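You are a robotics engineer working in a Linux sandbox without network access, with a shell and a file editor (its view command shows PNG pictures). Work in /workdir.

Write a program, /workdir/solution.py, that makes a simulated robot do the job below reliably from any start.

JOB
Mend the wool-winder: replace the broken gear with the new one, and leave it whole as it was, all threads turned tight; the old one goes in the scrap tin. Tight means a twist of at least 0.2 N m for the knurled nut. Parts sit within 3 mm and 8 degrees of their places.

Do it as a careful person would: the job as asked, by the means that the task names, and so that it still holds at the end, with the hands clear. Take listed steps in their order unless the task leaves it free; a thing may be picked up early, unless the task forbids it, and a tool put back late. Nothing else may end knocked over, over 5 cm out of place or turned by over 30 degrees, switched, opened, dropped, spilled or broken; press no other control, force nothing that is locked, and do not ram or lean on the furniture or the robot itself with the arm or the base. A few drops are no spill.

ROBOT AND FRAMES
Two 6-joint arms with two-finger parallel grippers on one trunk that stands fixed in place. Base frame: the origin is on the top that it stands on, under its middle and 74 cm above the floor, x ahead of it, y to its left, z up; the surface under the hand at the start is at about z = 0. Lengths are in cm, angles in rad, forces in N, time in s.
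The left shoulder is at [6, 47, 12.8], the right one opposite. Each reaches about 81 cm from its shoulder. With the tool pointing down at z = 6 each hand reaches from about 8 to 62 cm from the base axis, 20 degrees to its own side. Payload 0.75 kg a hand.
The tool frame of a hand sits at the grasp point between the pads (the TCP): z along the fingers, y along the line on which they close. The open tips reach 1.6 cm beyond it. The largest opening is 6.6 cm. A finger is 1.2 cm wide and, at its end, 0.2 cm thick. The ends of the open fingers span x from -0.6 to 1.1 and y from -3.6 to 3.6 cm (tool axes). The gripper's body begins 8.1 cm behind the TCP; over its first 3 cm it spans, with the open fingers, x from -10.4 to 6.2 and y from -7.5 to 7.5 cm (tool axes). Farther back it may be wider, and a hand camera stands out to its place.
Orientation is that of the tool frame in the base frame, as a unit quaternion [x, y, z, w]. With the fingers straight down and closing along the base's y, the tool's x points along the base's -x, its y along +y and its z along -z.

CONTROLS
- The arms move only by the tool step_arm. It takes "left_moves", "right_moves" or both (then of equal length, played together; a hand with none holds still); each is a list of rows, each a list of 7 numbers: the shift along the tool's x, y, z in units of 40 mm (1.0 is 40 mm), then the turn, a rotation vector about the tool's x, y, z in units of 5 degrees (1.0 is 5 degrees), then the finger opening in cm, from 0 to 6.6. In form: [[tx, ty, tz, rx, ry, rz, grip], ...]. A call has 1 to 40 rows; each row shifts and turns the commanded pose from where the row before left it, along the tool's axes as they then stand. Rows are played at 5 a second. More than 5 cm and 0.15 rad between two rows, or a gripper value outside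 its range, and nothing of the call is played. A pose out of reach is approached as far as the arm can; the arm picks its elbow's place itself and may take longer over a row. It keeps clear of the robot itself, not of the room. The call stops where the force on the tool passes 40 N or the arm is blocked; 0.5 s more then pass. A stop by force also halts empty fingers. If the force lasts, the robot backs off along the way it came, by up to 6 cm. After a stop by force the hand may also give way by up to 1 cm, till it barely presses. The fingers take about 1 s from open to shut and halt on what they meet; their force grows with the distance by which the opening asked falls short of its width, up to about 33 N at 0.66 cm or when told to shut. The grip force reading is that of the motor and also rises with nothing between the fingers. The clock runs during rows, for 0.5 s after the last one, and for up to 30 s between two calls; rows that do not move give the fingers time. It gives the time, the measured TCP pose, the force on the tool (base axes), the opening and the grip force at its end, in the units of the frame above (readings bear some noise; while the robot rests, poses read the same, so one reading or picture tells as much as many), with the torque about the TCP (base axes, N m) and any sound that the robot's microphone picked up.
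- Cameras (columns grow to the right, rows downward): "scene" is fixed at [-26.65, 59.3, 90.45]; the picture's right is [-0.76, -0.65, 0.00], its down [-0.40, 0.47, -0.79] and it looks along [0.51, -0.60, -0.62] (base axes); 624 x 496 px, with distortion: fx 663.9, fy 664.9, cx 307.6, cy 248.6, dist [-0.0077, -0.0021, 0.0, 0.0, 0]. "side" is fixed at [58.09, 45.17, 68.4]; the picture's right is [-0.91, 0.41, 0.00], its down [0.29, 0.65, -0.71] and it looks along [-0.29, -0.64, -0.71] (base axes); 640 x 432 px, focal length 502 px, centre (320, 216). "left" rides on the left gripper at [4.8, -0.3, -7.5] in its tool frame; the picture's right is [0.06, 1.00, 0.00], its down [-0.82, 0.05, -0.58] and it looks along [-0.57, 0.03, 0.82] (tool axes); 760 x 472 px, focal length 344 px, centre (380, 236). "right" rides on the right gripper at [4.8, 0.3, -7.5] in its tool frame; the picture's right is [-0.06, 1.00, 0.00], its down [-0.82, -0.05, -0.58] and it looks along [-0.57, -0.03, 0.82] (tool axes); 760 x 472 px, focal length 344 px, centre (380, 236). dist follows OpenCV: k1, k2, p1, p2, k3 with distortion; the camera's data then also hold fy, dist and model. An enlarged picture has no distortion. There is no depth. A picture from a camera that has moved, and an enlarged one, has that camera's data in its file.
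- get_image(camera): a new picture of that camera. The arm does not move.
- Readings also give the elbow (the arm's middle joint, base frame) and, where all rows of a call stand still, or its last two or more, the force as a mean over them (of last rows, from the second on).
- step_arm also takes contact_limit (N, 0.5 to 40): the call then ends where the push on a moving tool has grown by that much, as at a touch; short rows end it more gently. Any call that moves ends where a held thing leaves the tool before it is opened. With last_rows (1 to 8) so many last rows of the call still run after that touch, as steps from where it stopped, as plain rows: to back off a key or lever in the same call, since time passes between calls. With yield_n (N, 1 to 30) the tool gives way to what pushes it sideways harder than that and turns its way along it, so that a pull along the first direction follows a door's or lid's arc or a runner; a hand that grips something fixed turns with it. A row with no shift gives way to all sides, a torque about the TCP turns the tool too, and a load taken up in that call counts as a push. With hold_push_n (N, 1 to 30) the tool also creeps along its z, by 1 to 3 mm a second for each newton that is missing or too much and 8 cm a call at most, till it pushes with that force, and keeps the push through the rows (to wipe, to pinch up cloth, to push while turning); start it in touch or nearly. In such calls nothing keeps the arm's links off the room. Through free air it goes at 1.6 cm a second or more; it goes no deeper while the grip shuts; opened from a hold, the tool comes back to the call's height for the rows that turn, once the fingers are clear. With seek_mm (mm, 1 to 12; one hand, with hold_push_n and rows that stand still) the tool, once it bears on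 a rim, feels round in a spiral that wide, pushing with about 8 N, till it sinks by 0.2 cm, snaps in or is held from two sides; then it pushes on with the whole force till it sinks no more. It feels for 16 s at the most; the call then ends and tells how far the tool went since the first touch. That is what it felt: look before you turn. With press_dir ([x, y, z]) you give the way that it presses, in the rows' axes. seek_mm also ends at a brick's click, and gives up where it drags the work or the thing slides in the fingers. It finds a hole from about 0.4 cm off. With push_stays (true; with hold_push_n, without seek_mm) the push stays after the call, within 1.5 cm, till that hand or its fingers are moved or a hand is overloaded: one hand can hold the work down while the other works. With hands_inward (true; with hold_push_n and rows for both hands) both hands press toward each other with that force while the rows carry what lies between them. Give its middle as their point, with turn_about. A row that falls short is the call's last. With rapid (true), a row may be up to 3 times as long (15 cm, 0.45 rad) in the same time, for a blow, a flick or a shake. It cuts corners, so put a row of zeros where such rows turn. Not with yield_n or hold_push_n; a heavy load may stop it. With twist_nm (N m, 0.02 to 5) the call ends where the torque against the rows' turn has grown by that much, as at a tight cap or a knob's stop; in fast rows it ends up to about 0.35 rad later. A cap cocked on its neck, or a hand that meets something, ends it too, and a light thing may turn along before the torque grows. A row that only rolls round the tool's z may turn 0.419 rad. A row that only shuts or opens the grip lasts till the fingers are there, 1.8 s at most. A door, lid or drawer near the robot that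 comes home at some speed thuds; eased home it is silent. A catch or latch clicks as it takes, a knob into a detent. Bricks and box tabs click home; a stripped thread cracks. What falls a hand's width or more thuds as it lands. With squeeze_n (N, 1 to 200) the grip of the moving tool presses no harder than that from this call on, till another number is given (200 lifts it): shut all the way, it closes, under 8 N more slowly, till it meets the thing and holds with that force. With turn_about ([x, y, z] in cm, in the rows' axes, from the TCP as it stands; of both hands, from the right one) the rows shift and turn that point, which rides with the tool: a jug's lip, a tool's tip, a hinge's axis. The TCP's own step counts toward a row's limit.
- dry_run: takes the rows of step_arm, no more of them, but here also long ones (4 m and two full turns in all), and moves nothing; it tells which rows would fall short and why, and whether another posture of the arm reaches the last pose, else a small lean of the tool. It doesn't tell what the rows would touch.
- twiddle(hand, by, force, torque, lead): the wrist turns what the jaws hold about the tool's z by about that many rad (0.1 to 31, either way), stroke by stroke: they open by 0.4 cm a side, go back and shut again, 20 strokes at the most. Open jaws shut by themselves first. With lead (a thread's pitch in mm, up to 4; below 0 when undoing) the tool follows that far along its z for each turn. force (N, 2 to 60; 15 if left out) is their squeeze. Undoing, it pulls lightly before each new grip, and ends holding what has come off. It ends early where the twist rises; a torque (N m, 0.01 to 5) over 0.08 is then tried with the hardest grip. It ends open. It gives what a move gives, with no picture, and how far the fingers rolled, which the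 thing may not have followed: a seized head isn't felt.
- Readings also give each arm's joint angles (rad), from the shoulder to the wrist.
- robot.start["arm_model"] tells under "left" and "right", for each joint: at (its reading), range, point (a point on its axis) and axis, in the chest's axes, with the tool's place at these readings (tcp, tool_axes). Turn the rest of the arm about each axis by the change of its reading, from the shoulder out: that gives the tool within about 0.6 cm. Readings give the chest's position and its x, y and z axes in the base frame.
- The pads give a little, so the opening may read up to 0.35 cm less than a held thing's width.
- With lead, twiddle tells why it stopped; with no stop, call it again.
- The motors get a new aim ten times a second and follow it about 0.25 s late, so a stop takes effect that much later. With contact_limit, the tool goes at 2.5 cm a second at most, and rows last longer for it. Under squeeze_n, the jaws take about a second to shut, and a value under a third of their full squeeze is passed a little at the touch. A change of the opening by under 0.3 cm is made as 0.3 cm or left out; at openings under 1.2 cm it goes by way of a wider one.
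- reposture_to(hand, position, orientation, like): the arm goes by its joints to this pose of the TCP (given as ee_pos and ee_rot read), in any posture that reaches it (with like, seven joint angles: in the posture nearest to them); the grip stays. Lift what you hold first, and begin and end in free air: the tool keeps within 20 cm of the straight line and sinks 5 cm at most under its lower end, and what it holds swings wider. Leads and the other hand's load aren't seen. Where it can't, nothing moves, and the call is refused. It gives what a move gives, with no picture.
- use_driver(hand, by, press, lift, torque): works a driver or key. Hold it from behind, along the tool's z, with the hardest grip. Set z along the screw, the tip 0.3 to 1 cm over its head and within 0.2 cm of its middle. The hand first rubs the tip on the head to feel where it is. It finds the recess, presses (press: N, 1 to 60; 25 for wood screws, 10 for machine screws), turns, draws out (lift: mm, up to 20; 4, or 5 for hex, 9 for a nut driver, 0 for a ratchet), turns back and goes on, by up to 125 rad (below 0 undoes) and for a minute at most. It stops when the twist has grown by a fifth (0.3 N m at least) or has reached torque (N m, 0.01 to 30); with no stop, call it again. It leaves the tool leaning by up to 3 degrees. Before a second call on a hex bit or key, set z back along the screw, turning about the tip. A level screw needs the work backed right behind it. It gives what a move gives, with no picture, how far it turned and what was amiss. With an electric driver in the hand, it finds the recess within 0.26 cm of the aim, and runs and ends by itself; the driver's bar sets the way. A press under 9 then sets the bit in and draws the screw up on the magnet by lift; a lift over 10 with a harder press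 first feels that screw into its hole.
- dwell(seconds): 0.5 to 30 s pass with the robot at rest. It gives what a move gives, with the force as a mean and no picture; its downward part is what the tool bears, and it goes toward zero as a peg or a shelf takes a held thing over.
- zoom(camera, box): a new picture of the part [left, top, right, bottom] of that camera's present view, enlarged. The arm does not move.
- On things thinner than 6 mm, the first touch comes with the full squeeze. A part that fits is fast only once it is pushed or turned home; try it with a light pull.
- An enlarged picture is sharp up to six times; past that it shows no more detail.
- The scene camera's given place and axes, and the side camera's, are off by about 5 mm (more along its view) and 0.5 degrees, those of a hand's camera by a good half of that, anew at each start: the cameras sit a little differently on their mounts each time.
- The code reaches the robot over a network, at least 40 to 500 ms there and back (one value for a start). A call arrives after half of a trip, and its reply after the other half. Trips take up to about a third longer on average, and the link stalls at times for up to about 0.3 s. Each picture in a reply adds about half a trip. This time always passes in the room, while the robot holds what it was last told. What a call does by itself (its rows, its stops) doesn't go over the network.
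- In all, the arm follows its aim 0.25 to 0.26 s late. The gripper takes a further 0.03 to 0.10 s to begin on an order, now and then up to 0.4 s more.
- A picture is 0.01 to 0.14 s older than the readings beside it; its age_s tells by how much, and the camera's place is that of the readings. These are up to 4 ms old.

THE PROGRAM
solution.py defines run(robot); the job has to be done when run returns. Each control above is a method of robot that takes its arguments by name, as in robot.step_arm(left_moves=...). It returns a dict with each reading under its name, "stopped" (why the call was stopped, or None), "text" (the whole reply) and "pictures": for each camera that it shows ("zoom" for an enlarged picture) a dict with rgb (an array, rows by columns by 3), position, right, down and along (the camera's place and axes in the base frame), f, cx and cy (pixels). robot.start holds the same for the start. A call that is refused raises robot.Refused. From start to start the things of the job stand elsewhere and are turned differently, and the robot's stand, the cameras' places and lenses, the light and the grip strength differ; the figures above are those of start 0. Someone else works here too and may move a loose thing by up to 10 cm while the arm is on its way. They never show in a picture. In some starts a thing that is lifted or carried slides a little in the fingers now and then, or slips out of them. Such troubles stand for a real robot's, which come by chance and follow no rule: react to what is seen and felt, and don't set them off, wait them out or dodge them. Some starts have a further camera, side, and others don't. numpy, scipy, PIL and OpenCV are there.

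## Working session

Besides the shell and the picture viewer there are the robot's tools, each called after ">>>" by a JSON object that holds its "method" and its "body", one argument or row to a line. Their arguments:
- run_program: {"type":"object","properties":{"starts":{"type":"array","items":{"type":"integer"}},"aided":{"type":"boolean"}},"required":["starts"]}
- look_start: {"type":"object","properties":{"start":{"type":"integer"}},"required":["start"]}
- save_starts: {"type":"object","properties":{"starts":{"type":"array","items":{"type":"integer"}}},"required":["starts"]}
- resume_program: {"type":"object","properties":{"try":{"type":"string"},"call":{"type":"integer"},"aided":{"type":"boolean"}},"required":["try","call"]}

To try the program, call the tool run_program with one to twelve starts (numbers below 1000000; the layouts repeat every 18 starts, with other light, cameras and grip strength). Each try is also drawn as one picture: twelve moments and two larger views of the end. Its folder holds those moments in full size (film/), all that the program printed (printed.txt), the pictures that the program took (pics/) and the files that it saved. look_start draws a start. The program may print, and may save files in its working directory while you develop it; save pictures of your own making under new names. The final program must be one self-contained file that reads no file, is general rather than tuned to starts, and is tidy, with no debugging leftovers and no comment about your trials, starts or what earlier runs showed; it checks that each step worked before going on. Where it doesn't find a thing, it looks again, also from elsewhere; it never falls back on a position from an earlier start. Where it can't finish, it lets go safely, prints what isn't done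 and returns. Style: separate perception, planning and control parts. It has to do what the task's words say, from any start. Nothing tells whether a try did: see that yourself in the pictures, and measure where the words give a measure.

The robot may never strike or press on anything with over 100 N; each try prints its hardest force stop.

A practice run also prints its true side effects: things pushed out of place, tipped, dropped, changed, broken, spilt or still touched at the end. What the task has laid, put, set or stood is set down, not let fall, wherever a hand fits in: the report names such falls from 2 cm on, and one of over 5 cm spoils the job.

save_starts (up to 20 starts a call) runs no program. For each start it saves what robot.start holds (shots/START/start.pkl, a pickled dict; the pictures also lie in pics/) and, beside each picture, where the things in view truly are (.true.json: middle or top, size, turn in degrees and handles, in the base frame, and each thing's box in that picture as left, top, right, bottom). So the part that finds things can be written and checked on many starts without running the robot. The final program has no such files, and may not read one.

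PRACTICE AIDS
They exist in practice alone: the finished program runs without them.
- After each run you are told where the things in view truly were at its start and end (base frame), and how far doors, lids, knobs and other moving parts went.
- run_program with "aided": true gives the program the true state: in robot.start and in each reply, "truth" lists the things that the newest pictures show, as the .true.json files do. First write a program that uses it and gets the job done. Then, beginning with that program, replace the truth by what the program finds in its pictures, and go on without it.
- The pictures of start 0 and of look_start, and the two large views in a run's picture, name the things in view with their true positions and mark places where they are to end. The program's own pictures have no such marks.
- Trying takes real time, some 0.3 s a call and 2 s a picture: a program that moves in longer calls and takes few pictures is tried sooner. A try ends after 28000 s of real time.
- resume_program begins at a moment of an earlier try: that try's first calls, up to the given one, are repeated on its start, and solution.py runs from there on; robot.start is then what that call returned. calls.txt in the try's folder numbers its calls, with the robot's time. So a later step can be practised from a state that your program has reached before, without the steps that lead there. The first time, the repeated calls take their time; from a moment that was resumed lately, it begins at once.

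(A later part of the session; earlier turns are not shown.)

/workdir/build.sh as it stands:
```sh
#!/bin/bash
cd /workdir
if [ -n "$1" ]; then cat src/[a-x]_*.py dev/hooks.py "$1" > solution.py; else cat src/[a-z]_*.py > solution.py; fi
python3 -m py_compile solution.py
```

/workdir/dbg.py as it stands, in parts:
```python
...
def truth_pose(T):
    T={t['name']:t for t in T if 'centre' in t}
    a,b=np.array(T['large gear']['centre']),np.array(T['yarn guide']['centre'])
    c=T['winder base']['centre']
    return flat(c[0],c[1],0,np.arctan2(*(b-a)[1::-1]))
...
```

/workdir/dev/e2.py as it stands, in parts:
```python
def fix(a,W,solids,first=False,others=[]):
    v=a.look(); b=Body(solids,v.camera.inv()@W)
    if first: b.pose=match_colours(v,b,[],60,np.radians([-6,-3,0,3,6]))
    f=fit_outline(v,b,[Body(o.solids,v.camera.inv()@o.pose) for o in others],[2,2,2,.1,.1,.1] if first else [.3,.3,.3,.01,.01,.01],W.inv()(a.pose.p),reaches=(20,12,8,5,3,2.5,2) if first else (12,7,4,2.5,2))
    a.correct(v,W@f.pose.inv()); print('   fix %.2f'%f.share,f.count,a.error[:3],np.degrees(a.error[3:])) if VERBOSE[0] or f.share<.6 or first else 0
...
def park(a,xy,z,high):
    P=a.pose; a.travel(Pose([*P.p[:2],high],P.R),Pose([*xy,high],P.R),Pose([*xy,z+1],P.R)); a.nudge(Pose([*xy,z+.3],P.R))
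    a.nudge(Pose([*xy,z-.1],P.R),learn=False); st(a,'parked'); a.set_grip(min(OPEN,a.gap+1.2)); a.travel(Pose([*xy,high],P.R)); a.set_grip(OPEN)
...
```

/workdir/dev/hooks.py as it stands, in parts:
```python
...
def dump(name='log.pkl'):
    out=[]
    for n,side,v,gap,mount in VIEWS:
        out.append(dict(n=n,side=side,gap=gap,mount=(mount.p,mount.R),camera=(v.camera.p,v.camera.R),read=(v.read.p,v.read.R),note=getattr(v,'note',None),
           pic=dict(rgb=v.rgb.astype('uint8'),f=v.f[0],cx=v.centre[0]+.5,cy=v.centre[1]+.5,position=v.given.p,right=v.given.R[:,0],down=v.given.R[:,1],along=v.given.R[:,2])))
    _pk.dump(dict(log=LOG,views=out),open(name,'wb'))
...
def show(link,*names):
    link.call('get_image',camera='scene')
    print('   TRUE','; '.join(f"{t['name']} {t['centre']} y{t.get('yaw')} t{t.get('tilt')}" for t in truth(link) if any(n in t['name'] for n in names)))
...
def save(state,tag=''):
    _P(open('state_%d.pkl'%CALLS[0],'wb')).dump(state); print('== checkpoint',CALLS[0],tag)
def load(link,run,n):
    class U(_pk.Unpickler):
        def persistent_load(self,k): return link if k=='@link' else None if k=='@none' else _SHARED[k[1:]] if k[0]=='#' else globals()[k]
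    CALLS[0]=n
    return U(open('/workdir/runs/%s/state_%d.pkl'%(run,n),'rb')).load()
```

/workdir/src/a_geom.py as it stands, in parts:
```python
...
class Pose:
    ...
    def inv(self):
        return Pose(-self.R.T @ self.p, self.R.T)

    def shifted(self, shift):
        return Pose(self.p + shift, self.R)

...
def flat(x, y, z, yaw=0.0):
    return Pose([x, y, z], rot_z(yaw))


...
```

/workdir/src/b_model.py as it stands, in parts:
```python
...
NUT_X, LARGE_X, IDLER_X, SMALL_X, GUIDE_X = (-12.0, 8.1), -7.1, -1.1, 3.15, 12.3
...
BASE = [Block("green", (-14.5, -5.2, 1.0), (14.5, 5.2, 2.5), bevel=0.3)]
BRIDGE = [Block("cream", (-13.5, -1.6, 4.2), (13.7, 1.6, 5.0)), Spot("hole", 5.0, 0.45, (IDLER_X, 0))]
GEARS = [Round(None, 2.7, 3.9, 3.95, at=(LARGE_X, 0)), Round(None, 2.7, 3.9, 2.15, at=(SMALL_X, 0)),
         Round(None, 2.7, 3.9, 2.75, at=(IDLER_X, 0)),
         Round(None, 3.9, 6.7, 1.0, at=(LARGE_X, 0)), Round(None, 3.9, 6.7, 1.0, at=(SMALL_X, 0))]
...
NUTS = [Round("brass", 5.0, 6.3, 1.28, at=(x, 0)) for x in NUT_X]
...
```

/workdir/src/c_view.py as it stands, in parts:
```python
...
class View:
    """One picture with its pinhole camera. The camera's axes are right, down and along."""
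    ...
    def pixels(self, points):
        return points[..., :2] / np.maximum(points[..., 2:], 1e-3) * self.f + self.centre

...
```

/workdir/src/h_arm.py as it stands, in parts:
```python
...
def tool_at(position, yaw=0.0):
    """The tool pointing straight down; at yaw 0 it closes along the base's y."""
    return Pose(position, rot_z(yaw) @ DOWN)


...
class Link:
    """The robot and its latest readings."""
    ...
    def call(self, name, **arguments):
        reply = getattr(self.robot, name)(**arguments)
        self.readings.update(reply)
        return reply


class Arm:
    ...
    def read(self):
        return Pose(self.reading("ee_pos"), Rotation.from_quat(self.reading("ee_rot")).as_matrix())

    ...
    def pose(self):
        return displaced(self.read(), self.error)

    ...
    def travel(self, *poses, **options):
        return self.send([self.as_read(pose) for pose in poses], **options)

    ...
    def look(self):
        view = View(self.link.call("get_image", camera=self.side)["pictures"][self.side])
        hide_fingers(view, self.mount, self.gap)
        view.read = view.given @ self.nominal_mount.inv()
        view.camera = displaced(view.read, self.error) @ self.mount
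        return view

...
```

```bash
cd /workdir && cat src/d_fingers.py src/h_arm.py dev/hooks.py dev/ex.py dbg.py mont.py
```

```text
class Finger:
    """The outline of one finger in the tool's frame; way is the side of the tool's y that it is on."""

    colour, edges = "black", True

    def __init__(self, gap, way):
        def point(x, y, z):
            return np.array([x, way * (gap / 2 + y), z])

        self.way = way
        self.ridge = point(0.874, 0.242, 1.6), point(1.804, 2.216, -3.0)
        self.end = point(0.874, 0.0, 1.6), point(-0.094, 0.0, 1.6)
        self.heel = point(-0.094, 0.0, 1.6), point(-2.136, 0.567, -4.0)
        self.rest = [point(-3.2, 0.86, -7.0), point(0.0, 9.0, -7.0), point(3.07, 9.0, -5.0), point(3.07, 1.6, -5.0),
                     point(1.804, 2.216, -3.0)]

    def shadow(self):
        """The corners of the patch that the finger hides from the hand's camera."""
        return np.array([self.ridge[0], self.end[0], self.heel[0], *self.rest])

    def outline(self, eye, spacing):
        points, out = [], []
        for (a, b), first, last, count, way in ((self.ridge, 0.05, 0.6, 30, (1, self.way, 0)),
                                                (self.end, 0.2, 0.85, 10, (0, -self.way, 0)),
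                                                (self.heel, 0.04, 0.85, 36, (0, -self.way, 0))):
            line = a + np.outer(np.linspace(first, last, count), b - a)
            normal = unit(np.cross(b - a, line - eye))
            points.append(line)
            out.append(normal * np.sign(normal @ way)[:, None])
        return np.vstack(points), np.vstack(out)

    def hit(self, eye, rays):
        return np.full(len(rays), np.inf)


def find_mount(view, nominal, gap):
    """Where the camera truly sits in the tool's frame, from the outline of the open fingers."""
    fingers, best = [Finger(gap, -1), Finger(gap, 1)], Fit(nominal.inv())
    for reach in (30, 18, 45):
        fit = fit_outline(view, Body(fingers, nominal.inv()), [], (0.3, 0.2, 0.45, 0.004, 0.004, 0.004), nominal.p,
                          reaches=(reach, 16, 10, 6, 3, 2), behind="any")
        best = max(best, fit, key=lambda f: f.share)
        if best.share > 0.85:
            break
    return best.pose.inv(), best.share


def hide_fingers(view, mount, gap):
    mask = np.zeros(view.hidden.shape, np.uint8)
    for way in (-1, 1):
        corners = view.pixels(mount.inv()(Finger(gap, way).shadow()))
        cv2.fillPoly(mask, [np.round(corners).astype(np.int32)], 1)
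    grow = 2 * int(3 + view.f[0] / 200) + 1
    view.hidden = cv2.dilate(mask, np.ones((grow, grow), np.uint8)) > 0


def match_colours(view, body, others, reach, turns=(0.0,), pivot=(0, 0, 0)):
    """Slide a body across the picture, by up to reach pixels, to where its strong colours agree best."""
    k = 4
    small = cv2.resize(view.rgb, None, fx=1 / k, fy=1 / k, interpolation=cv2.INTER_AREA)
    grid = np.stack(np.meshgrid(np.arange(small.shape[1]), np.arange(small.shape[0])), -1) * k + (k - 1) / 2
    rays, free, pad = view.rays(grid.reshape(-1, 2)), view.sees(grid, 0), int(reach / k)
    found = {}
    for name in {s.colour for s in body.solids} & {"green", "orange", "red", "blue", "brass"}:
        match = np.where(view.misfit(small, COLOUR_INDEX[name]) < 5, 1.0, -0.5) * free
        found[name] = cv2.copyMakeBorder(match.astype(np.float32), pad, pad, pad, pad, cv2.BORDER_CONSTANT)
    best = None
    for turn in turns:
        pose = body.pose @ Pose().turned(turn * UP, np.asarray(pivot, float))
        drawn = cast([Body(body.solids, pose)] + others, rays)[1].reshape(free.shape)
        score = sum(cv2.matchTemplate(match, (drawn == COLOUR_INDEX[name]).astype(np.float32), cv2.TM_CCORR)
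                    * (1 if name == "green" else 2) for name, match in found.items())
        row, column = np.unravel_index(score.argmax(), score.shape)
        if best is None or score.max() > best[0]:
            best = score.max(), pose, (np.array([column, row]) - pad) * k
    _, pose, shift = best
    middle = np.array([view.width / 2, view.height / 5])
    return Pose(R=rot(np.cross(view.rays(middle), view.rays(middle + shift)))) @ pose


# ======================================================================================
# Control: one arm
# ======================================================================================

OPEN = 6.6
DOWN = np.diag([-1.0, 1.0, -1.0])
MOVING_JOINTS = [0, 1, 3, 4, 5, 6]
JOINT_SCATTER = np.array([1.3, 2.2, 2.0, 2.5, 2.0, 2.5]) / 1000
FINE, ROUGH = (0.07, 0.2, 0.012), (0.15, 0.3, 0.02)


def tool_at(position, yaw=0.0):
    """The tool pointing straight down; at yaw 0 it closes along the base's y."""
    return Pose(position, rot_z(yaw) @ DOWN)


def difference(to, origin):
    return np.r_[to.p - origin.p, rotvec(to.R @ origin.R.T)]


def displaced(pose, twist):
    return Pose(pose.p + twist[:3], rot(twist[3:]) @ pose.R)


def joints_to_move(jacobian, miss, within):
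    """The joint turns that best remove a miss. Each joint that breaks free lands a little off, so few are used."""
    scale = 1 / np.array([within[0], within[0], within[1], within[2], within[2], within[2]])
    weighted, wanted = jacobian * scale[:, None], miss * scale
    best, best_cost = np.zeros(6), np.inf
    for pattern in range(1, 64):
        used = np.array([pattern >> j & 1 for j in range(6)], bool)
        turns = np.zeros(6)
        turns[used] = np.linalg.lstsq(weighted[:, used], wanted, rcond=None)[0]
        cost = np.sum((weighted @ turns - wanted) ** 2) + np.sum((weighted * JOINT_SCATTER)[:, used] ** 2)
        if cost < best_cost:
            best, best_cost = turns, cost
    return best


class Link:
    """The robot and its latest readings."""

    def __init__(self, robot):
        self.robot, self.readings = robot, dict(robot.start)

    def call(self, name, **arguments):
        reply = getattr(self.robot, name)(**arguments)
        self.readings.update(reply)
        return reply


class Arm:
    """Moves one hand to true poses, allowing for joint friction and for the error of its readings."""

    def __init__(self, link, side):
        self.link, self.side = link, side
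        self.model = link.robot.start["arm_model"][side]
        self.command, self.grip = self.read(), OPEN
        self.lag = np.array([[-4, -27, -10, -4, -4, -4], [4, 9, 10, 4, 4, 4]]) / 1000
        self.nominal_mount = self.read().inv() @ View(link.robot.start["pictures"][side]).given
        self.mount = self.nominal_mount
        self.error = np.zeros(6)

    def reading(self, name):
        return self.link.readings[f"{self.side}_{name}"]

    @property
    def gap(self):
        return self.reading("finger_gap")

    @property
    def force(self):
        return np.array(self.reading("contact_force"))

    def read(self):
        return Pose(self.reading("ee_pos"), Rotation.from_quat(self.reading("ee_rot")).as_matrix())

    @property
    def pose(self):
        return displaced(self.read(), self.error)

    def as_read(self, pose):
        return displaced(pose, -self.error)

    def jacobian(self):
        chain, points, axes = Pose(), [], []
        for j in MOVING_JOINTS:
            point, axis = np.array(self.model["point"][j]), unit(self.model["axis"][j])
            points.append(chain(point))
            axes.append(chain.R @ axis)
            chain = chain @ Pose().turned(axis * (self.reading("joint angles")[j] - self.model["at"][j]), point)
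        return np.r_[np.cross(axes, chain(self.model["tcp"]) - points).T, np.transpose(axes)]

    def rows_through(self, commands, step):
        rows, at = [], self.command
        for command in commands:
            turn = rotvec(at.R.T @ command.R)
            count = max(1, int(np.ceil(max(np.linalg.norm(command.p - at.p) / step, np.linalg.norm(turn) / 0.14))))
            for k in range(count):
                shift = (at.R @ rot(turn * k / count)).T @ (command.p - at.p) / count
                rows.append([*map(float, shift / 4), *map(float, np.degrees(turn) / count / 5), float(self.grip)])
            at = command
        return rows

    def play(self, rows, **options):
        for first in range(0, len(rows), 40):
            reply = self.link.call("step_arm", **{self.side + "_moves": rows[first:first + 40]}, **options)
            if reply["stopped"]:
                break
        return reply

    def send(self, commands, step=2.5, rest=0, **options):
        rows = self.rows_through(commands, step) + [[0.0] * 6 + [float(self.grip)]] * rest
        reply = self.play(rows, **options)
        self.command = self.read() if reply["stopped"] or "out of reach" in reply["text"] else commands[-1]
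        return reply

    def travel(self, *poses, **options):
        return self.send([self.as_read(pose) for pose in poses], **options)

    def nudge(self, pose, step=0.8, learn=True, within=FINE, **options):
        """A short straight move, with each joint commanded past its goal by what its friction holds back."""
        start, jacobian = self.read(), self.jacobian()
        needed = joints_to_move(jacobian, difference(self.as_read(pose), start), within)
        ahead = np.linalg.solve(jacobian, difference(self.command, start))
        middle = self.lag.mean(0)
        lead = np.where(needed == 0, middle + 0.6 * (ahead - middle), np.where(needed > 0, self.lag[1], self.lag[0]))
        commands = [displaced(start, jacobian @ (needed + lead))]
        if np.linalg.norm((jacobian @ needed)[:3]) > 0.4:
            commands.insert(0, displaced(start, jacobian @ (middle + 0.8 * (lead - middle))))
        reply = self.send(commands, step, **options)
        if learn and not reply["stopped"]:
            ahead = np.linalg.solve(self.jacobian(), difference(self.command, self.read()))
            for j in np.flatnonzero(needed):
                way = int(needed[j] > 0)
                change = np.clip(ahead[j] - self.lag[way, j], -0.01, 0.01)
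                self.lag[way, j] += 0.35 * change
                self.lag[:, j] += 0.15 * change
        return reply

    def settle(self, pose, within=FINE, tries=7):
        """Nudge until the hand is within these distances (sideways, in height, in angle) of a pose."""
        for attempt in range(tries + 1):
            miss = difference(pose, self.pose)
            size = np.array([np.hypot(*miss[:2]), abs(miss[2]), np.linalg.norm(miss[3:])])
            if np.all(size < np.multiply(within, 1 + 0.06 * attempt)):
                return True
            if attempt == tries or self.nudge(pose, within=within)["stopped"]:
                return False

    def set_grip(self, opening, **options):
        self.grip = opening
        return self.send([self.command], **options)

    def look(self):
        view = View(self.link.call("get_image", camera=self.side)["pictures"][self.side])
        hide_fingers(view, self.mount, self.gap)
        view.read = view.given @ self.nominal_mount.inv()
        view.camera = displaced(view.read, self.error) @ self.mount
        return view

    def calibrate_mount(self):
        view = View(self.link.call("get_image", camera=self.side)["pictures"][self.side])
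        self.mount, share = find_mount(view, self.nominal_mount, self.gap)
        return share

    def correct(self, view, camera):
        """Take note of where a picture shows the hand's camera to be."""
        view.camera = camera
        self.error = difference(camera @ self.mount.inv(), view.read)


import pickle as _pk, time as _t, copy as _cp
np.set_printoptions(precision=2,suppress=True,linewidth=200)
LOG=[]; CALLS=[0]; VERBOSE=[0]
_call=Link.call
def _logged(self,name,**kw):
    CALLS[0]+=1
    r=_call(self,name,**kw)
    LOG.append(dict(n=CALLS[0],name=name,kw=kw,r={k:v for k,v in r.items() if k!='pictures'}))
    extra=[l for l in r['text'].split('\n') if not any(l.startswith(k) for k in ('time:','left_','right_','chest ','left joints','right joints','taken','stops so far')) and l!=r['stopped']]
    if name not in('get_image','zoom') and (extra or r['stopped']): print('   #%d'%CALLS[0],name,{k:v for k,v in kw.items() if 'moves' not in k},'|',r['stopped'],'|',' / '.join(extra))
    return r
Link.call=_logged
VIEWS=[]
_look=Arm.look
def _look2(self,*a,**k):
    v=_look(self,*a,**k); VIEWS.append((CALLS[0],self.side,v,self.gap,self.mount)); return v
Arm.look=_look2
def dump(name='log.pkl'):
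    out=[]
    for n,side,v,gap,mount in VIEWS:
        out.append(dict(n=n,side=side,gap=gap,mount=(mount.p,mount.R),camera=(v.camera.p,v.camera.R),read=(v.read.p,v.read.R),note=getattr(v,'note',None),
           pic=dict(rgb=v.rgb.astype('uint8'),f=v.f[0],cx=v.centre[0]+.5,cy=v.centre[1]+.5,position=v.given.p,right=v.given.R[:,0],down=v.given.R[:,1],along=v.given.R[:,2])))
    _pk.dump(dict(log=LOG,views=out),open(name,'wb'))
def truth(link,name=None):
    T=[t for t in link.readings['truth'] if 'centre' in t]
    return T if name is None else [t for t in T if t['name']==name]
def show(link,*names):
    link.call('get_image',camera='scene')
    print('   TRUE','; '.join(f"{t['name']} {t['centre']} y{t.get('yaw')} t{t.get('tilt')}" for t in truth(link) if any(n in t['name'] for n in names)))
def truth_pose(T):
    T={t['name']:t for t in T if 'centre' in t}
    a,b=np.array(T['large gear']['centre']),np.array(T['yarn guide']['centre'])
    c=T['winder base']['centre']
    return flat(c[0],c[1],0,np.arctan2(*(b-a)[1::-1]))
def st(a,tag=''):
    P=a.pose; print('   #%d'%CALLS[0],tag,a.side[0],'p',P.p,'lean',np.degrees(rotvec(P.R@(rot_z(np.arctan2(-P.R[0,1],P.R[1,1]))@DOWN).T))[:2],'cmd-read',a.command.p-a.read().p,'F',a.force,'T',a.reading('ft_torque'),'gap',a.gap,a.reading('grasp_force'))
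class _P(_pk.Pickler):
    def persistent_id(self,o):
        if isinstance(o,type) and globals().get(o.__name__) is o and o.__module__==Pose.__module__: return o.__name__
        if isinstance(o,Link): return '@link'
        if isinstance(o,View): return '@none'
        for k,v in _SHARED.items():
            if o is v: return '#'+k
_SHARED={}
def save(state,tag=''):
    _P(open('state_%d.pkl'%CALLS[0],'wb')).dump(state); print('== checkpoint',CALLS[0],tag)
def load(link,run,n):
    class U(_pk.Unpickler):
        def persistent_load(self,k): return link if k=='@link' else None if k=='@none' else _SHARED[k[1:]] if k[0]=='#' else globals()[k]
    CALLS[0]=n
    return U(open('/workdir/runs/%s/state_%d.pkl'%(run,n),'rb')).load()
def fix(a,W,solids,first=False,others=[]):
    v=a.look(); b=Body(solids,v.camera.inv()@W)
    if first: b.pose=match_colours(v,b,[],60,np.radians([-6,-3,0,3,6]))
    f=fit_outline(v,b,[Body(o.solids,v.camera.inv()@o.pose) for o in others],[2,2,2,.1,.1,.1] if first else [.3,.3,.3,.01,.01,.01],W.inv()(a.pose.p),reaches=(20,12,8,5,3,2.5,2) if first else (12,7,4,2.5,2))
    a.correct(v,W@f.pose.inv()); print('   fix %.2f'%f.share,f.count,a.error[:3],np.degrees(a.error[3:])) if VERBOSE[0] or f.share<.6 or first else 0
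NS=[]
def goto(a,P):
    n=CALLS[0]; ok=a.settle(P); NS.append(CALLS[0]-n)
    if VERBOSE[0] or not ok: print('   settle',ok,CALLS[0]-n,difference(P,a.pose)[:3])
def reach(a,W,solids,x,z,yaw,top,off=0.25):
    P=lambda z: tool_at(W([x,0,z]),yaw)@Pose([-off,0,0])
    a.travel(P(top+4)); a.travel(P(top+2.6)); fix(a,W,solids); goto(a,P(top+2.2)); fix(a,W,solids); goto(a,P(z)); fix(a,W,solids); goto(a,P(z)); return P
def park(a,xy,z,high):
    P=a.pose; a.travel(Pose([*P.p[:2],high],P.R),Pose([*xy,high],P.R),Pose([*xy,z+1],P.R)); a.nudge(Pose([*xy,z+.3],P.R))
    a.nudge(Pose([*xy,z-.1],P.R),learn=False); st(a,'parked'); a.set_grip(min(OPEN,a.gap+1.2)); a.travel(Pose([*xy,high],P.R)); a.set_grip(OPEN)
def pull(a,P,z,link,*names,dzs=(.3,1,2)):
    for dz in dzs:
        a.nudge(P(z+dz),learn=False,rest=2); st(a,'pull %.1f'%dz); show(link,'base',*names)
SPIG=on_axis(SMALL_X,[Round("cream",7.7,10.7,1.0,edges=False)])
def tip_pose(W,tip,yaw,tilt):
    T=tool_at([0,0,0],yaw)@Pose(R=rot([0,np.radians(tilt),0]))
    return T.shifted(W(tip)-T([0.39,0,1.6]))
def hold(b,W,S,tip,yaw,tilt,n=20,first=True):
    up=lambda h: tip_pose(W,np.add(tip,[0,0,h]),yaw,tilt)
    if first:
        b.travel(tool_at(W([tip[0],0,20]),yaw)); fix(b,W,S,True)
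    b.grip=0; b.travel(up(8)); b.travel(up(3)); fix(b,W,S); goto(b,up(.6)); fix(b,W,S); goto(b,up(.4))
    b.send([b.command],rest=3,hold_push_n=n,press_dir=[float(x) for x in b.pose.R.T@-UP],push_stays=True); st(b,'hold')
HOLDER=[Round('wood',.9,3.3,1.3),Spot('hole',3.3,.4)]
def find(a,solids,pose,slack=(1,1,.02,.002,.002,.002),reaches=(20,12,7,4,2.5,2)):
    v=a.look(); f=fit_outline(v,Body(solids,v.camera.inv()@pose),[],slack,(0,0,0),reaches,spacing=.12); P=v.camera@f.pose
    print('   found',P.p,'%.2f'%f.share,f.count); return P
def hard_pull(a,P,z,link,*names):
    a.nudge(P(z+.3),learn=False); c=a.command
    for k in range(1,9):
        a.send([c.shifted([0,0,.35*k])],rest=2); print('   pull',k,a.pose.p,a.force,link.readings[('left' if a.side=='right' else 'right')+'_contact_force'])
        if a.pose.p[2]>z+1.3: break
    show(link,'base',*names)
import glob,pickle,sys,json,time
import numpy as np, cv2
for _f in sorted(glob.glob('/workdir/src/[a-x]_*.py')): exec(compile(open(_f).read(),_f,'exec'))
from mont import mont
np.set_printoptions(precision=2,suppress=True,linewidth=160)
def overlay(view,bodies,scale=2,box=None,spacing=0.15,gamma=1.0):
    im=(255*(view.rgb/255)**gamma).astype('uint8')
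    im=cv2.resize(im,None,fx=scale,fy=scale,interpolation=cv2.INTER_CUBIC)
    hid=cv2.resize(view.hidden.astype('uint8'),None,fx=scale,fy=scale,interpolation=cv2.INTER_NEAREST)
    cs,_=cv2.findContours(hid,cv2.RETR_LIST,cv2.CHAIN_APPROX_NONE); cv2.drawContours(im,cs,-1,(255,255,0),1)
    for k,b in enumerate(bodies):
        if not any(s.edges and s.colour for s in b.solids): continue
        P,n,i,o=visible_outline(view,b,[x for x in bodies if x is not b],spacing)
        for u in (view.pixels(b.pose(P))+.5)*scale-.5:
            cv2.circle(im,(int(round(u[0])),int(round(u[1]))),1,[(255,0,255),(0,255,255),(0,0,255),(255,0,0)][k%4],-1)
    if box: im=im[int(box[1]*scale):int(box[3]*scale),int(box[0]*scale):int(box[2]*scale)]
    return im
def truth_pose(T):
    T={t['name']:t for t in T if 'centre' in t}
    a,b=np.array(T['large gear']['centre']),np.array(T['yarn guide']['centre'])
    c=T['winder base']['centre']
    return flat(c[0],c[1],0,np.arctan2(*(b-a)[1::-1]))
def views(run):
    D=pickle.load(open(glob.glob(f'/workdir/runs/{run}*/log.pkl')[0],'rb')); out=[]
    for d in D['views']:
        v=View(d['pic']); v.n=d['n']; v.side=d['side']; v.gap=d['gap']; v.mount=Pose(*d['mount']); v.camera=Pose(*d['camera']); v.read=Pose(*d['read']); v.note=d.get('note')
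        hide_fingers(v,v.mount,v.gap); out.append(v)
    return out,D['log']
import sys
from PIL import Image
def mont(ims,cols,out,scale=1):
    ims=[Image.open(i) if isinstance(i,str) else (i if isinstance(i,Image.Image) else Image.fromarray(i)) for i in ims]
    ims=[i.resize((int(i.width*scale),int(i.height*scale)),Image.LANCZOS) if scale!=1 else i for i in ims]
    w=max(i.width for i in ims);h=max(i.height for i in ims)
    M=Image.new('RGB',(w*cols,h*((len(ims)+cols-1)//cols)))
    for k,i in enumerate(ims): M.paste(i,((k%cols)*w,(k//cols)*h))
    M.save(out)
if __name__=='__main__': mont(sys.argv[4:],int(sys.argv[2]),sys.argv[1],float(sys.argv[3]))
```

```bash
cd /workdir && cat dev/e2.py | tail -20; cat runs/011_start4/printed.txt | cut -c1-260; ls runs/011_start4 runs/011_start4/film; cat shots/4/*/000_scene.true.json 2>/dev/null | head -c 300; ls shots/4 shots/4/*
```

```text
    b.grip=0; b.travel(up(8)); b.travel(up(3)); fix(b,W,S); goto(b,up(.6)); fix(b,W,S); goto(b,up(.4))
    b.send([b.command],rest=3,hold_push_n=n,press_dir=[float(x) for x in b.pose.R.T@-UP],push_stays=True); st(b,'hold')
HOLDER=[Round('wood',.9,3.3,1.3),Spot('hole',3.3,.4)]
def find(a,solids,pose,slack=(1,1,.02,.002,.002,.002),reaches=(20,12,7,4,2.5,2)):
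    v=a.look(); f=fit_outline(v,Body(solids,v.camera.inv()@pose),[],slack,(0,0,0),reaches,spacing=.12); P=v.camera@f.pose
    print('   found',P.p,'%.2f'%f.share,f.count); return P
def hard_pull(a,P,z,link,*names):
    a.nudge(P(z+.3),learn=False); c=a.command
    for k in range(1,9):
        a.send([c.shifted([0,0,.35*k])],rest=2); print('   pull',k,a.pose.p,a.force,link.readings[('left' if a.side=='right' else 'right')+'_contact_force'])
        if a.pose.p[2]>z+1.3: break
    show(link,'base',*names)
def run(robot):
  try:
    link=Link(robot); L,R,W=load(link,'009_start4',36); a=R
    a.nudge(a.pose.shifted([0,0,.15]),learn=False); c=a.command
    for k in range(1,22):
        a.send([c.shifted([0,0,.1*k])],rest=3); print('   pull',k,a.pose.p,a.command.p-a.read().p,a.force,a.reading('ft_torque'))
        if k%5==0: show(link,'base','turnt','small g')
  finally: dump()
   found [ 46.32 -28.2    0.  ] 0.98 130
   found [ 46.38 -28.2    0.  ] 0.80 106
   #56  r p [ 46.41 -28.41  10.42] lean [-0.08 -0.46] cmd-read [-0.15 -0.16 -0.49] F [1.4 1.3 5.2] T [-0.19, 0.31, -0.01] gap 1.63 33.3
   TRUE yarn guide [46.8, -28.6, 5.6] y-99.0 t0
   #61 step_arm {} | None | left hand out of reach, approached as far as the arm can: row 16 (row 16: the arm is stretched; short by 1.0 cm and 0.035 rad)
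   fix 0.92 203 [0.05 0.32 0.43] [ 0.34  1.55 -3.79]
   settle False 7 [ 1.21 -2.29 -0.14]
   settle False 7 [ 1.12 -1.68  0.89]
   #81 hold l p [29.26 -2.43  7.66] lean [-23.66   4.72] cmd-read [ 0.36 -3.34  1.07] F [ 0.7 -1.   4.5] T [0.22, 0.08, -0.07] gap 0.0 24.2
   #90  r p [ 28.47 -15.19  10.34] lean [-0.37 -0.05] cmd-read [-0.04  0.11  1.19] F [ 3.4  5.  -1.8] T [-0.28, 0.11, 0.04] gap 6.6 0.1
   #90  l p [29.28 -2.53  6.86] lean [-24.19   4.62] cmd-read [ 0.34 -3.24  1.87] F [ 1.1  1.9 13.9] T [0.33, 0.25, -0.05] gap 0.0 23.6
   #91 shut r p [ 28.49 -15.17  10.35] lean [-0.38 -0.21] cmd-read [-0.06  0.09  1.18] F [ 3.2  4.1 -0.2] T [-0.18, 0.21, -0.03] gap 2.05 32.7
== checkpoint 93 
   pull 1 [ 28.49 -15.18  10.62] [ 1.1  0.6 -9.1] [1.6, 1.4, 14.2]
   #96 step_arm {} | None | heard: pop
   pull 2 [ 28.5  -15.18  11.15] [ 0.2 -0.9 -5.7] [0.7, -0.3, 11.1]
   pull 3 [ 28.49 -15.17  11.6 ] [-0.7  0.1 -7.2] [0.4, 0.7, 11.0]
   pull 4 [ 28.5  -15.2   11.91] [ 0.6 -1.  -7.6] [0.1, -1.1, 9.8]
   TRUE winder base [29.0, -12.0, 3.5] y-99.0 t0; push-on turntable [28.6, -15.1, 10.3] y-130.0 t0
   #99  l p [29.28 -2.61  6.87] lean [-24.4    4.46] cmd-read [ 0.34 -3.16  1.86] F [ 0.1 -1.1  9.8] T [0.27, 0.23, -0.1] gap 0.0 23.6
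== checkpoint 100 
[4, 1, 7, 7, 1, 3, 0]
runs/011_start4:
calls.txt
film
film.png
log.pkl
pics
printed.txt
solution.py
state_100.pkl
state_93.pkl

runs/011_start4/film:
00_0s.png
01_12s.png
02_23s.png
03_34s.png
04_45s.png
05_58s.png
06_75s.png
07_86s.png
08_100s.png
09_113s.png
10_127s.png
11_128s.png
{"time_s": 0.0, "things": [{"name": "winder base", "centre": [29.0, -11.8, 3.5], "size": [29.0, 10.4, 5.2], "yaw": -99.0, "tilt": 0, "foot_top_z": [0.9, 6.1], "box": [230, 277, 417, 401]}, {"name": "large gear", "centre": [30.1, -4.8, 5.3], "size": [7.7, 7.7, 5.1], "yaw": -99.0, "tilt": 0, "foot_topshots/4/start.pkl

shots/4:
pics
start.pkl

shots/4/pics:
000_left.json
000_left.png
000_left.true.json
000_right.json
000_right.png
000_right.true.json
000_scene.json
000_scene.png
000_scene.true.json
000_side.json
000_side.png
000_side.true.json
```

View /workdir/start0/pics/000_scene.png

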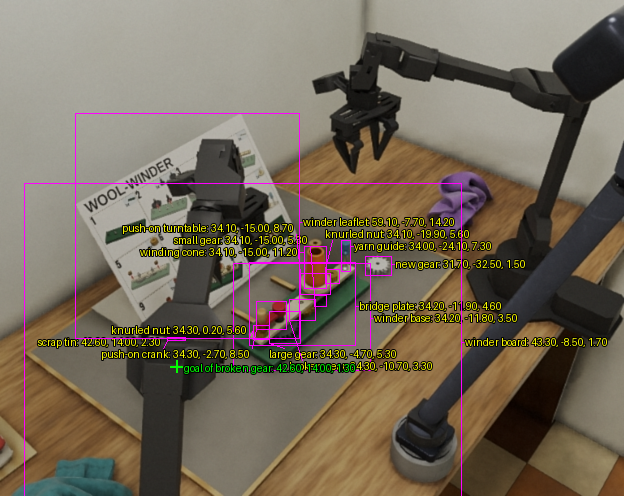

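```bash
cd /workdir && cat >> dev/ex.py <<'EOF'
def zoomat(a,p,half=60,name=None):
    v=a.look(); c=v.pixels(v.camera.inv()(p)); box=[int(np.clip(c[0]-half*1.6,0,760-half*3.2)),int(np.clip(c[1]-half,0,472-2*half))]; box+=[int(box[0]+half*3.2),box[1]+2*half]
    r=a.link.call('zoom',camera=a.side,box=box); print('   zoom #%d'%CALLS[0],box)
def sidezoom(link,p,half=45,cam='side'):
    v=View(link.robot.start['pictures'][cam]) if cam in link.robot.start.get('pictures',{}) else View(link.call('get_image',camera=cam)['pictures'][cam])
    c=v.pixels(v.given.inv()(p)); box=[int(c[0]-half*1.3),int(c[1]-half),int(c[0]+half*1.3),int(c[1]+half)]
    link.call('zoom',camera=cam,box=box); print('   szoom #%d'%CALLS[0],box)
EOF
cat dev/ex.py - > dev/e2.py <<'EOF'
def run(robot):
  try:
    link=Link(robot); L,R,W=load(link,'011_start4',100)
    L.command=L.read(); L.travel(L.pose.shifted([0,0,8])); L.travel(L.pose.shifted([0,15,3]))
    R.travel(R.pose.shifted([0,0,6]))
    sidezoom(link,R.pose.p-[0,0,4]); sidezoom(link,R.pose.p-[0,0,4],cam='scene'); sidezoom(link,W([SMALL_X,0,7]),25)
    park(R,(30,-33),10.35-5.8,17)
    show(link,'turnt','base','crank','gear')
    S=BASE+BRIDGE+GEARS+NUTS
    R.travel(tool_at(W([SMALL_X+3,0,16]),W.yaw+np.pi)); fix(R,W,S); zoomat(R,W([SMALL_X,0,7]),40)
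    R.travel(tool_at(W([SMALL_X+3,0,11]),W.yaw+np.pi)); fix(R,W,S); zoomat(R,W([SMALL_X,0,7]),40)
    R.travel(tool_at(W([SMALL_X,-3,11]),W.yaw+np.pi/2)); fix(R,W,S); zoomat(R,W([SMALL_X,0,7]),40);  zoomat(R,W([LARGE_X,0,7]),70)
    R.travel(tool_at(W([SMALL_X,-3,16]),W.yaw+np.pi/2))
    save((L,R,W))
  finally: dump()
EOF
./build.sh dev/e2.py
```

```text
(no output)
```

>>> {"method": "resume_program", "body": {
  "try": "011_start4",
  "call": 100,
  "aided": true
}}

```text
start 4: the program ran to its end; ended at 158 s after 31 calls; force stops 1, the hardest at 41 N; side effects: none; picture: runs/013_start4/film.png
truly, at the start (base frame, cm): winder base middle [29.0, -11.8, 3.5], turned -99.0 degrees; large gear middle [30.1, -4.8, 5.3], turned -99.0 degrees; small gear middle [28.5, -15.0, 5.3], turned -99.0 degrees; new gear middle [28.7, -30.8, 1.5], turned -91.0 degrees; bridge plate middle [29.0, -11.9, 4.6], turned -99.0 degrees; yarn guide middle [27.2, -24.0, 7.3], turned -99.0 degrees; winding cone middle [28.5, -15.0, 11.2], turned -99.0 degrees; knurled nut middle [30.8, 0.0, 5.6], turned -99.0 degrees; knurled nut middle [27.8, -19.8, 5.6], turned -99.0 degrees; push-on crank middle [30.4, -2.8, 8.5], turned -99.0 degrees; push-on turntable middle [28.5, -15.0, 8.7], turned -99.0 degrees; broken gear middle [29.3, -10.8, 3.3], turned -87.0 degrees; scrap tin top [47.0, 13.9, 1.3], turned -91.0 degrees; scrap tin middle [47.0, 13.9, 2.3], turned -91.0 degrees; winder board middle [46.1, -8.6, 1.7], turned -91.0 degrees; winder leaflet middle [62.0, -8.9, 14.2], turned -91.0 degrees
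truly, at the end (base frame, cm): winder base middle [29.0, -12.0, 3.5], turned -99.0 degrees; large gear middle [30.1, -4.9, 5.3], turned -120.0 degrees; small gear middle [28.5, -15.1, 5.3], turned -130.0 degrees; new gear middle [28.7, -30.8, 1.5], turned -92.0 degrees; bridge plate middle [29.0, -12.0, 4.6], turned -99.0 degrees; yarn guide middle [46.8, -28.6, 5.6], turned -99.0 degrees; winding cone middle [38.6, -40.1, 4.4], turned -98.0 degrees; knurled nut middle [30.9, -0.1, 5.6], turned -99.0 degrees; knurled nut middle [27.8, -20.0, 5.6], turned -99.0 degrees; push-on crank middle [31.1, -3.2, 8.5], turned -120.0 degrees; push-on turntable middle [31.3, -33.5, 3.8], turned -136.0 degrees; broken gear middle [29.2, -10.9, 3.3], turned -59.0 degrees; scrap tin top [47.0, 13.9, 1.3], turned -91.0 degrees; scrap tin middle [47.0, 13.9, 2.3], turned -91.0 degrees; winder board middle [46.1, -8.6, 1.7], turned -91.0 degrees; small t-shirt middle [31.1, 43.9, 3.2], its own corners (two of the hem, then the upper outer ends) [[23.2, 43.5, 0.1], [30.4, 44.3, 0.1], [36.0, 34.1, 0.1], [25.6, 51.6, 0.1]], the middle of its top edge [39.5, 41.7, 0.5], 20% lying open
   szoom #105 [280, 175, 397, 265]
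   szoom #107 [284, 217, 401, 307]
   szoom #109 [305, 212, 370, 262]
   #112 step_arm {} | stopped in row 3 (right hand): the force on the tool passed its limit at 41 N (the readings are from after the stop); the commanded pose is now the measured one | 
   #112 parked r p [ 30.63 -32.88   5.62] lean [-0.75 -2.05] cmd-read [0. 0. 0.] F [2.7 3.3 2.7] T [-0.07, 0.08, 0.0] gap 2.12 33.2
   TRUE winder base [29.0, -12.0, 3.5] y-99.0 t0; large gear [30.1, -4.9, 5.3] y-120.0 t0; small gear [28.5, -15.1, 5.3] y-130.0 t0; new gear [28.7, -30.8, 1.5] y-92.0 t0; push-on crank [31.1, -3.2, 8.5] y-120.0 t0; push-on turntable [31.3, -33.5, 3.8] y-136.0 t20; broken gear [29.2, -10.9, 3.3] y-59.0 t0
   #117 step_arm {} | None | right hand out of reach, approached as far as the arm can: row 6 (row 6: joint 6 at its end (1 is at the shoulder); short by 0.8 cm and 0.14 rad)
   zoom #120 [0, 0, 128, 80]
   #121 step_arm {} | None | right hand out of reach, approached as far as the arm can: row 1 (row 1: joint 6 at its end (1 is at the shoulder); short by 0.8 cm and 0.14 rad)
   zoom #124 [0, 0, 128, 80]
   zoom #128 [331, 188, 459, 268]
   zoom #130 [529, 143, 753, 283]
== checkpoint 131
```

```bash
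cd /workdir && ls runs/013_start4/pics | grep png; python3 mont.py v/a.png 3 0.8 $(ls runs/013_start4/pics/*zoom*.png) && python3 -c "
import pickle
S=pickle.load(open('shots/4/start.pkl','rb'))
for s in ('left','right'): print(s,S['arm_model'][s])
"
```

```text
123_right.png
127_side.png
128_zoom.png
130_scene.png
131_zoom.png
132_side.png
133_zoom.png
141_scene.png
143_right.png
144_right.png
145_zoom.png
147_right.png
148_right.png
149_zoom.png
152_right.png
153_right.png
154_zoom.png
155_right.png
156_zoom.png
left {'at': [0.96866, 0.77929, 0.00017, 0.30247, -0.0007, 2.07415, 0.96674], 'range': [[-3.05433, 3.05433], [-1.81514, 1.22173], [0.0, 0.0], [0.03491, 3.10669], [-3.05433, 3.05433], [-1.8326, 2.19911], [-3.05433, 3.05433]], 'point': [[6.0, 47.0, -4.8], [6.0, 47.0, 0.0], [6.0, 47.0, 0.0], [20.34, 26.13, 17.16], [30.34, 11.58, 26.56], [35.34, 4.31, 31.26], [35.26, 4.44, 20.78]], 'axis': [[0.0, 0.0, -1.0], [0.8241, 0.5665, 0.0], [0.0, 0.0, 0.0], [0.8241, 0.5665, 0.0], [-0.5, 0.7275, -0.4698], [0.8239, 0.5667, 0.0006], [0.0076, -0.0121, 0.9999]], 'slides': [False, False, False, False, False, False, False], 'tcp': [35.2, 4.55, 11.28], 'tool_axes': [[-1.0, 0.0007, 0.0068], [0.0008, 0.9999, 0.0121], [-0.0068, 0.0121, -0.9999]]}
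right {'at': [0.23632, 0.07348, 0.0, 1.43571, -0.00209, 1.64689, 0.23422], 'range': [[-3.05433, 3.05433], [-1.81514, 1.22173], [0.0, 0.0], [0.03491, 3.10669], [-3.05433, 3.05433], [-1.8326, 2.19911], [-3.05433, 3.05433]], 'point': [[6.0, -47.0, -4.8], [6.0, -47.0, 0.0], [6.0, -47.0, 0.0], [13.91, -45.09, 29.49], [33.32, -40.42, 30.72], [43.02, -38.09, 31.33], [42.88, -38.14, 20.86]], 'axis': [[0.0, 0.0, 1.0], [-0.2341, 0.9722, 0.0], [0.0, 0.0, 0.0], [-0.2341, 0.9722, 0.0], [0.9704, 0.2336, 0.0616], [-0.2339, 0.9722, -0.0021], [-0.0137, -0.0055, -0.9999]], 'slides': [False, False, False, False, False, False, False], 'tcp': [42.76, -38.2, 11.36], 'tool_axes': [[-0.9999, -0.0011, 0.0129], [-0.0012, 1.0, -0.0055], [-0.0129, -0.0055, -0.9999]]}
```

View /workdir/v/a.png

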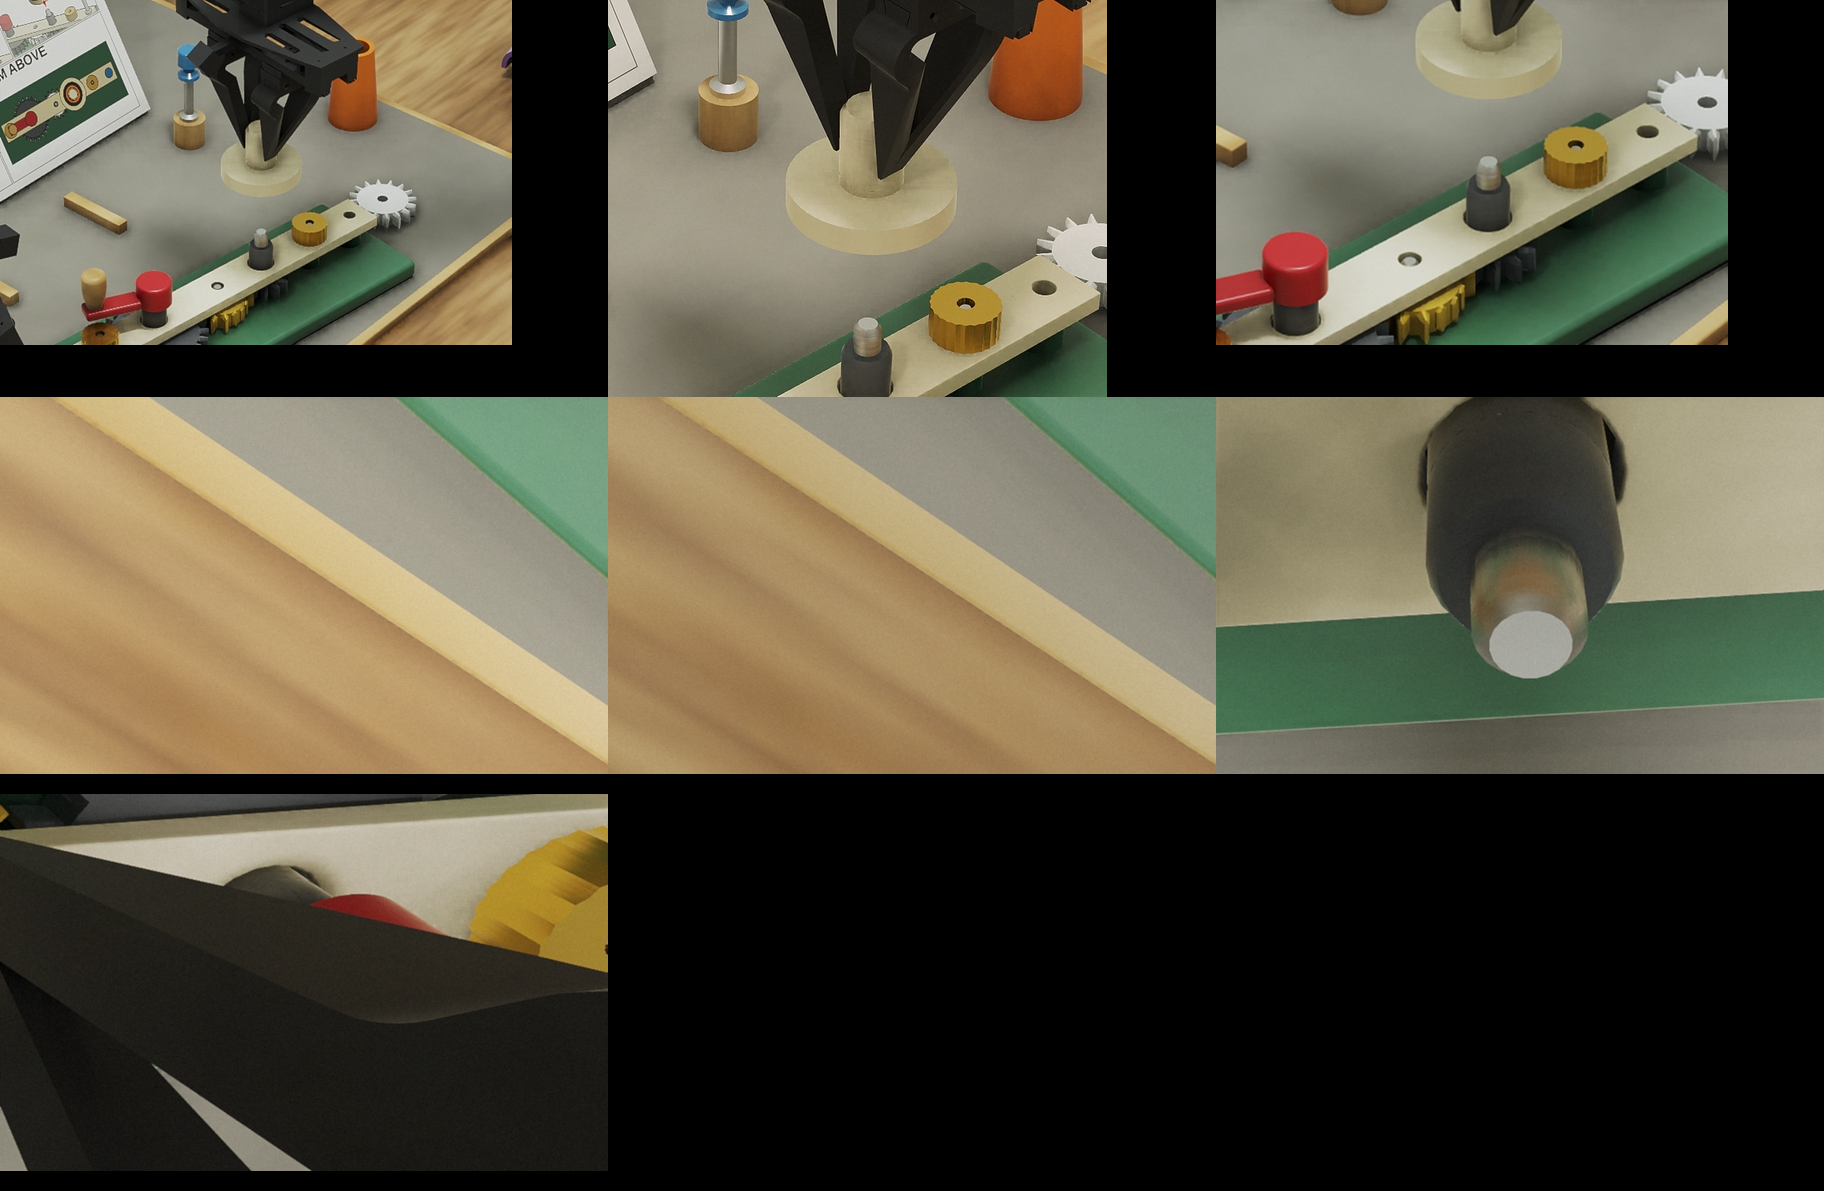

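```bash
cd /workdir
cat runs/010_start4/printed.txt | cut -c1-220; cat > /tmp/t.py <<'EOF'
exec(open('/workdir/dbg.py').read())
sizes={}
for s in range(18):
    T=[]
    for c in ('scene','side','left','right'):
        try: T+=json.load(open(f'shots/{s}/pics/000_{c}.true.json'))['things']
        except FileNotFoundError: pass
    for t in T:
        if 'size' in t: sizes.setdefault(t['name'],set()).add(tuple(t['size']))
    W=truth_pose(T); D={t['name']:t for t in T if 'centre' in t}
    b=D['winder board']; B=flat(*b['centre'][:2],0,np.radians(b['yaw']))
    S=pickle.load(open(f'shots/{s}/start.pkl','rb'))
    sh={k:np.array(S['arm_model'][k]['point'][1])+S['chest position'] for k in('left','right')}
    pts=dict(nutA=W([-12,0,0]),crank=W([-7.1,0,0]),idl=W([-1.1,0,0]),tt=W([3.15,0,0]),nutB=W([8.1,0,0]),guide=W([12.3,0,0]),hold=B([19.5,1,0]),rail=B([1,-.4,0]),tin=np.array(D['scrap tin']['centre']),new=np.array(D['new gear']['centre']))
    print('%2d W(%2.0f,%3.0f)%4.0f'%(s,*W.p[:2],np.degrees(W.yaw)),'B(%2.0f,%3.0f)%4.0f'%(*B.p[:2],b['yaw']),' '.join('%s %2.0f/%2.0f'%(k,*[np.hypot(*(p-sh[a])[:2]) for a in('left','right')]) for k,p in pts.items()),'newW',W.inv()(pts['new'])[:2].round(),'side' in S['pictures'],sh['left'])
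for k,v in sizes.items():
    if len(v)<4: print(k,v)
EOF
python3 /tmp/t.py
```

```text
   fix 0.93 426 [-0.38  0.71  0.06] [1.71 0.59 1.19]
   #21 parked r p [ 38.   -39.86   5.57] lean [0.25 0.05] cmd-read [-0.1  -0.02 -0.36] F [-1.1 -0.7  3.1] T [-0.05, 0.27, -0.05] gap 3.7 12.5
   #35  r p [ 27.17 -24.22  11.67] lean [-0.29 -0.04] cmd-read [-0.09 -0.24 -0.11] F [-1.6  0.6  0.7] T [0.26, -0.18, -0.05] gap 6.6 0.0
   #36 shut r p [ 27.15 -24.29  11.65] lean [-0.44  0.14] cmd-read [-0.07 -0.17 -0.09] F [0.1 1.8 3.5] T [-0.07, 0.13, -0.03] gap 1.63 32.5
== checkpoint 37 
   #38 pull 0.3 r p [ 27.07 -24.24  12.09] lean [ 0.   -0.55] cmd-read [-0.15  0.06  0.64] F [ 4.1  3.9 -3.2] T [0.22, -0.17, 0.04] gap 1.66 32.7
   TRUE winder base [29.0, -11.8, 3.5] y-99.0 t0; yarn guide [27.1, -23.9, 7.8] y-98.0 t0
   #40 pull 1.0 r p [ 27.06 -24.27  12.49] lean [-0.55 -0.26] cmd-read [0.05 0.19 0.87] F [ 0.7 -0.6 -7.7] T [0.3, -0.25, -0.02] gap 1.66 32.7
   TRUE winder base [29.0, -11.8, 3.5] y-99.0 t0; yarn guide [27.1, -24.0, 8.2] y-99.0 t0
   #42 pull 2.0 r p [ 27.07 -24.23  13.75] lean [-0.41 -0.6 ] cmd-read [0.07 0.12 0.92] F [ 0.1 -1.  -6.6] T [0.25, -0.16, -0.01] gap 1.66 32.7
   TRUE winder base [29.0, -11.8, 3.5] y-99.0 t0; yarn guide [27.1, -23.9, 9.4] y-99.0 t0
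   #44 pull 3.0 r p [ 27.09 -24.19  14.77] lean [0.04 0.1 ] cmd-read [ 0.07 -0.    0.91] F [-0.4 -0.2 -7.8] T [0.14, -0.23, 0.01] gap 1.66 32.8
   TRUE winder base [29.0, -11.8, 3.5] y-99.0 t0; yarn guide [27.1, -23.9, 10.4] y-98.0 t1
== checkpoint 47 
[5, 1, 0, 3, 2, 0]
 0 W(34,-12) -91 B(43, -8) -87 nutA 55/55 crank 59/51 idl 64/46 tt 68/43 nutB 73/39 guide 76/36 hold 85/44 rail 68/53 tin 49/71 new 84/29 newW [21. -2.] True [ 6.   47.02 12.8 ]Traceback (most recent call last):
  File "/tmp/t.py", line 11, in <module>
    b=D['winder board']; B=flat(*b['centre'][:2],0,np.radians(b['yaw']))
      ~^^^^^^^^^^^^^^^^
KeyError: 'winder board'
```

```bash
cd /workdir && sed -i "s/b=D\['winder board'\];/b=D.get('winder board');\n    if b is None: b=dict(centre=[D['scrap tin']['centre'][0],D['scrap tin']['centre'][1]-22.5],yaw=D['scrap tin']['yaw'])\n   /" /tmp/t.py && python3 /tmp/t.py
```

```text
 0 W(34,-12) -91 B(43, -8) -87 nutA 55/55 crank 59/51 idl 64/46 tt 68/43 nutB 73/39 guide 76/36 hold 85/44 rail 68/53 tin 49/71 new 84/29 newW [21. -2.] True [ 6.   47.02 12.8 ]Traceback (most recent call last):
  File "/tmp/t.py", line 12, in <module>
    if b is None: b=dict(centre=[D['scrap tin']['centre'][0],D['scrap tin']['centre'][1]-22.5],yaw=D['scrap tin']['yaw'])
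                                 ~^^^^^^^^^^^^^
KeyError: 'scrap tin'
```

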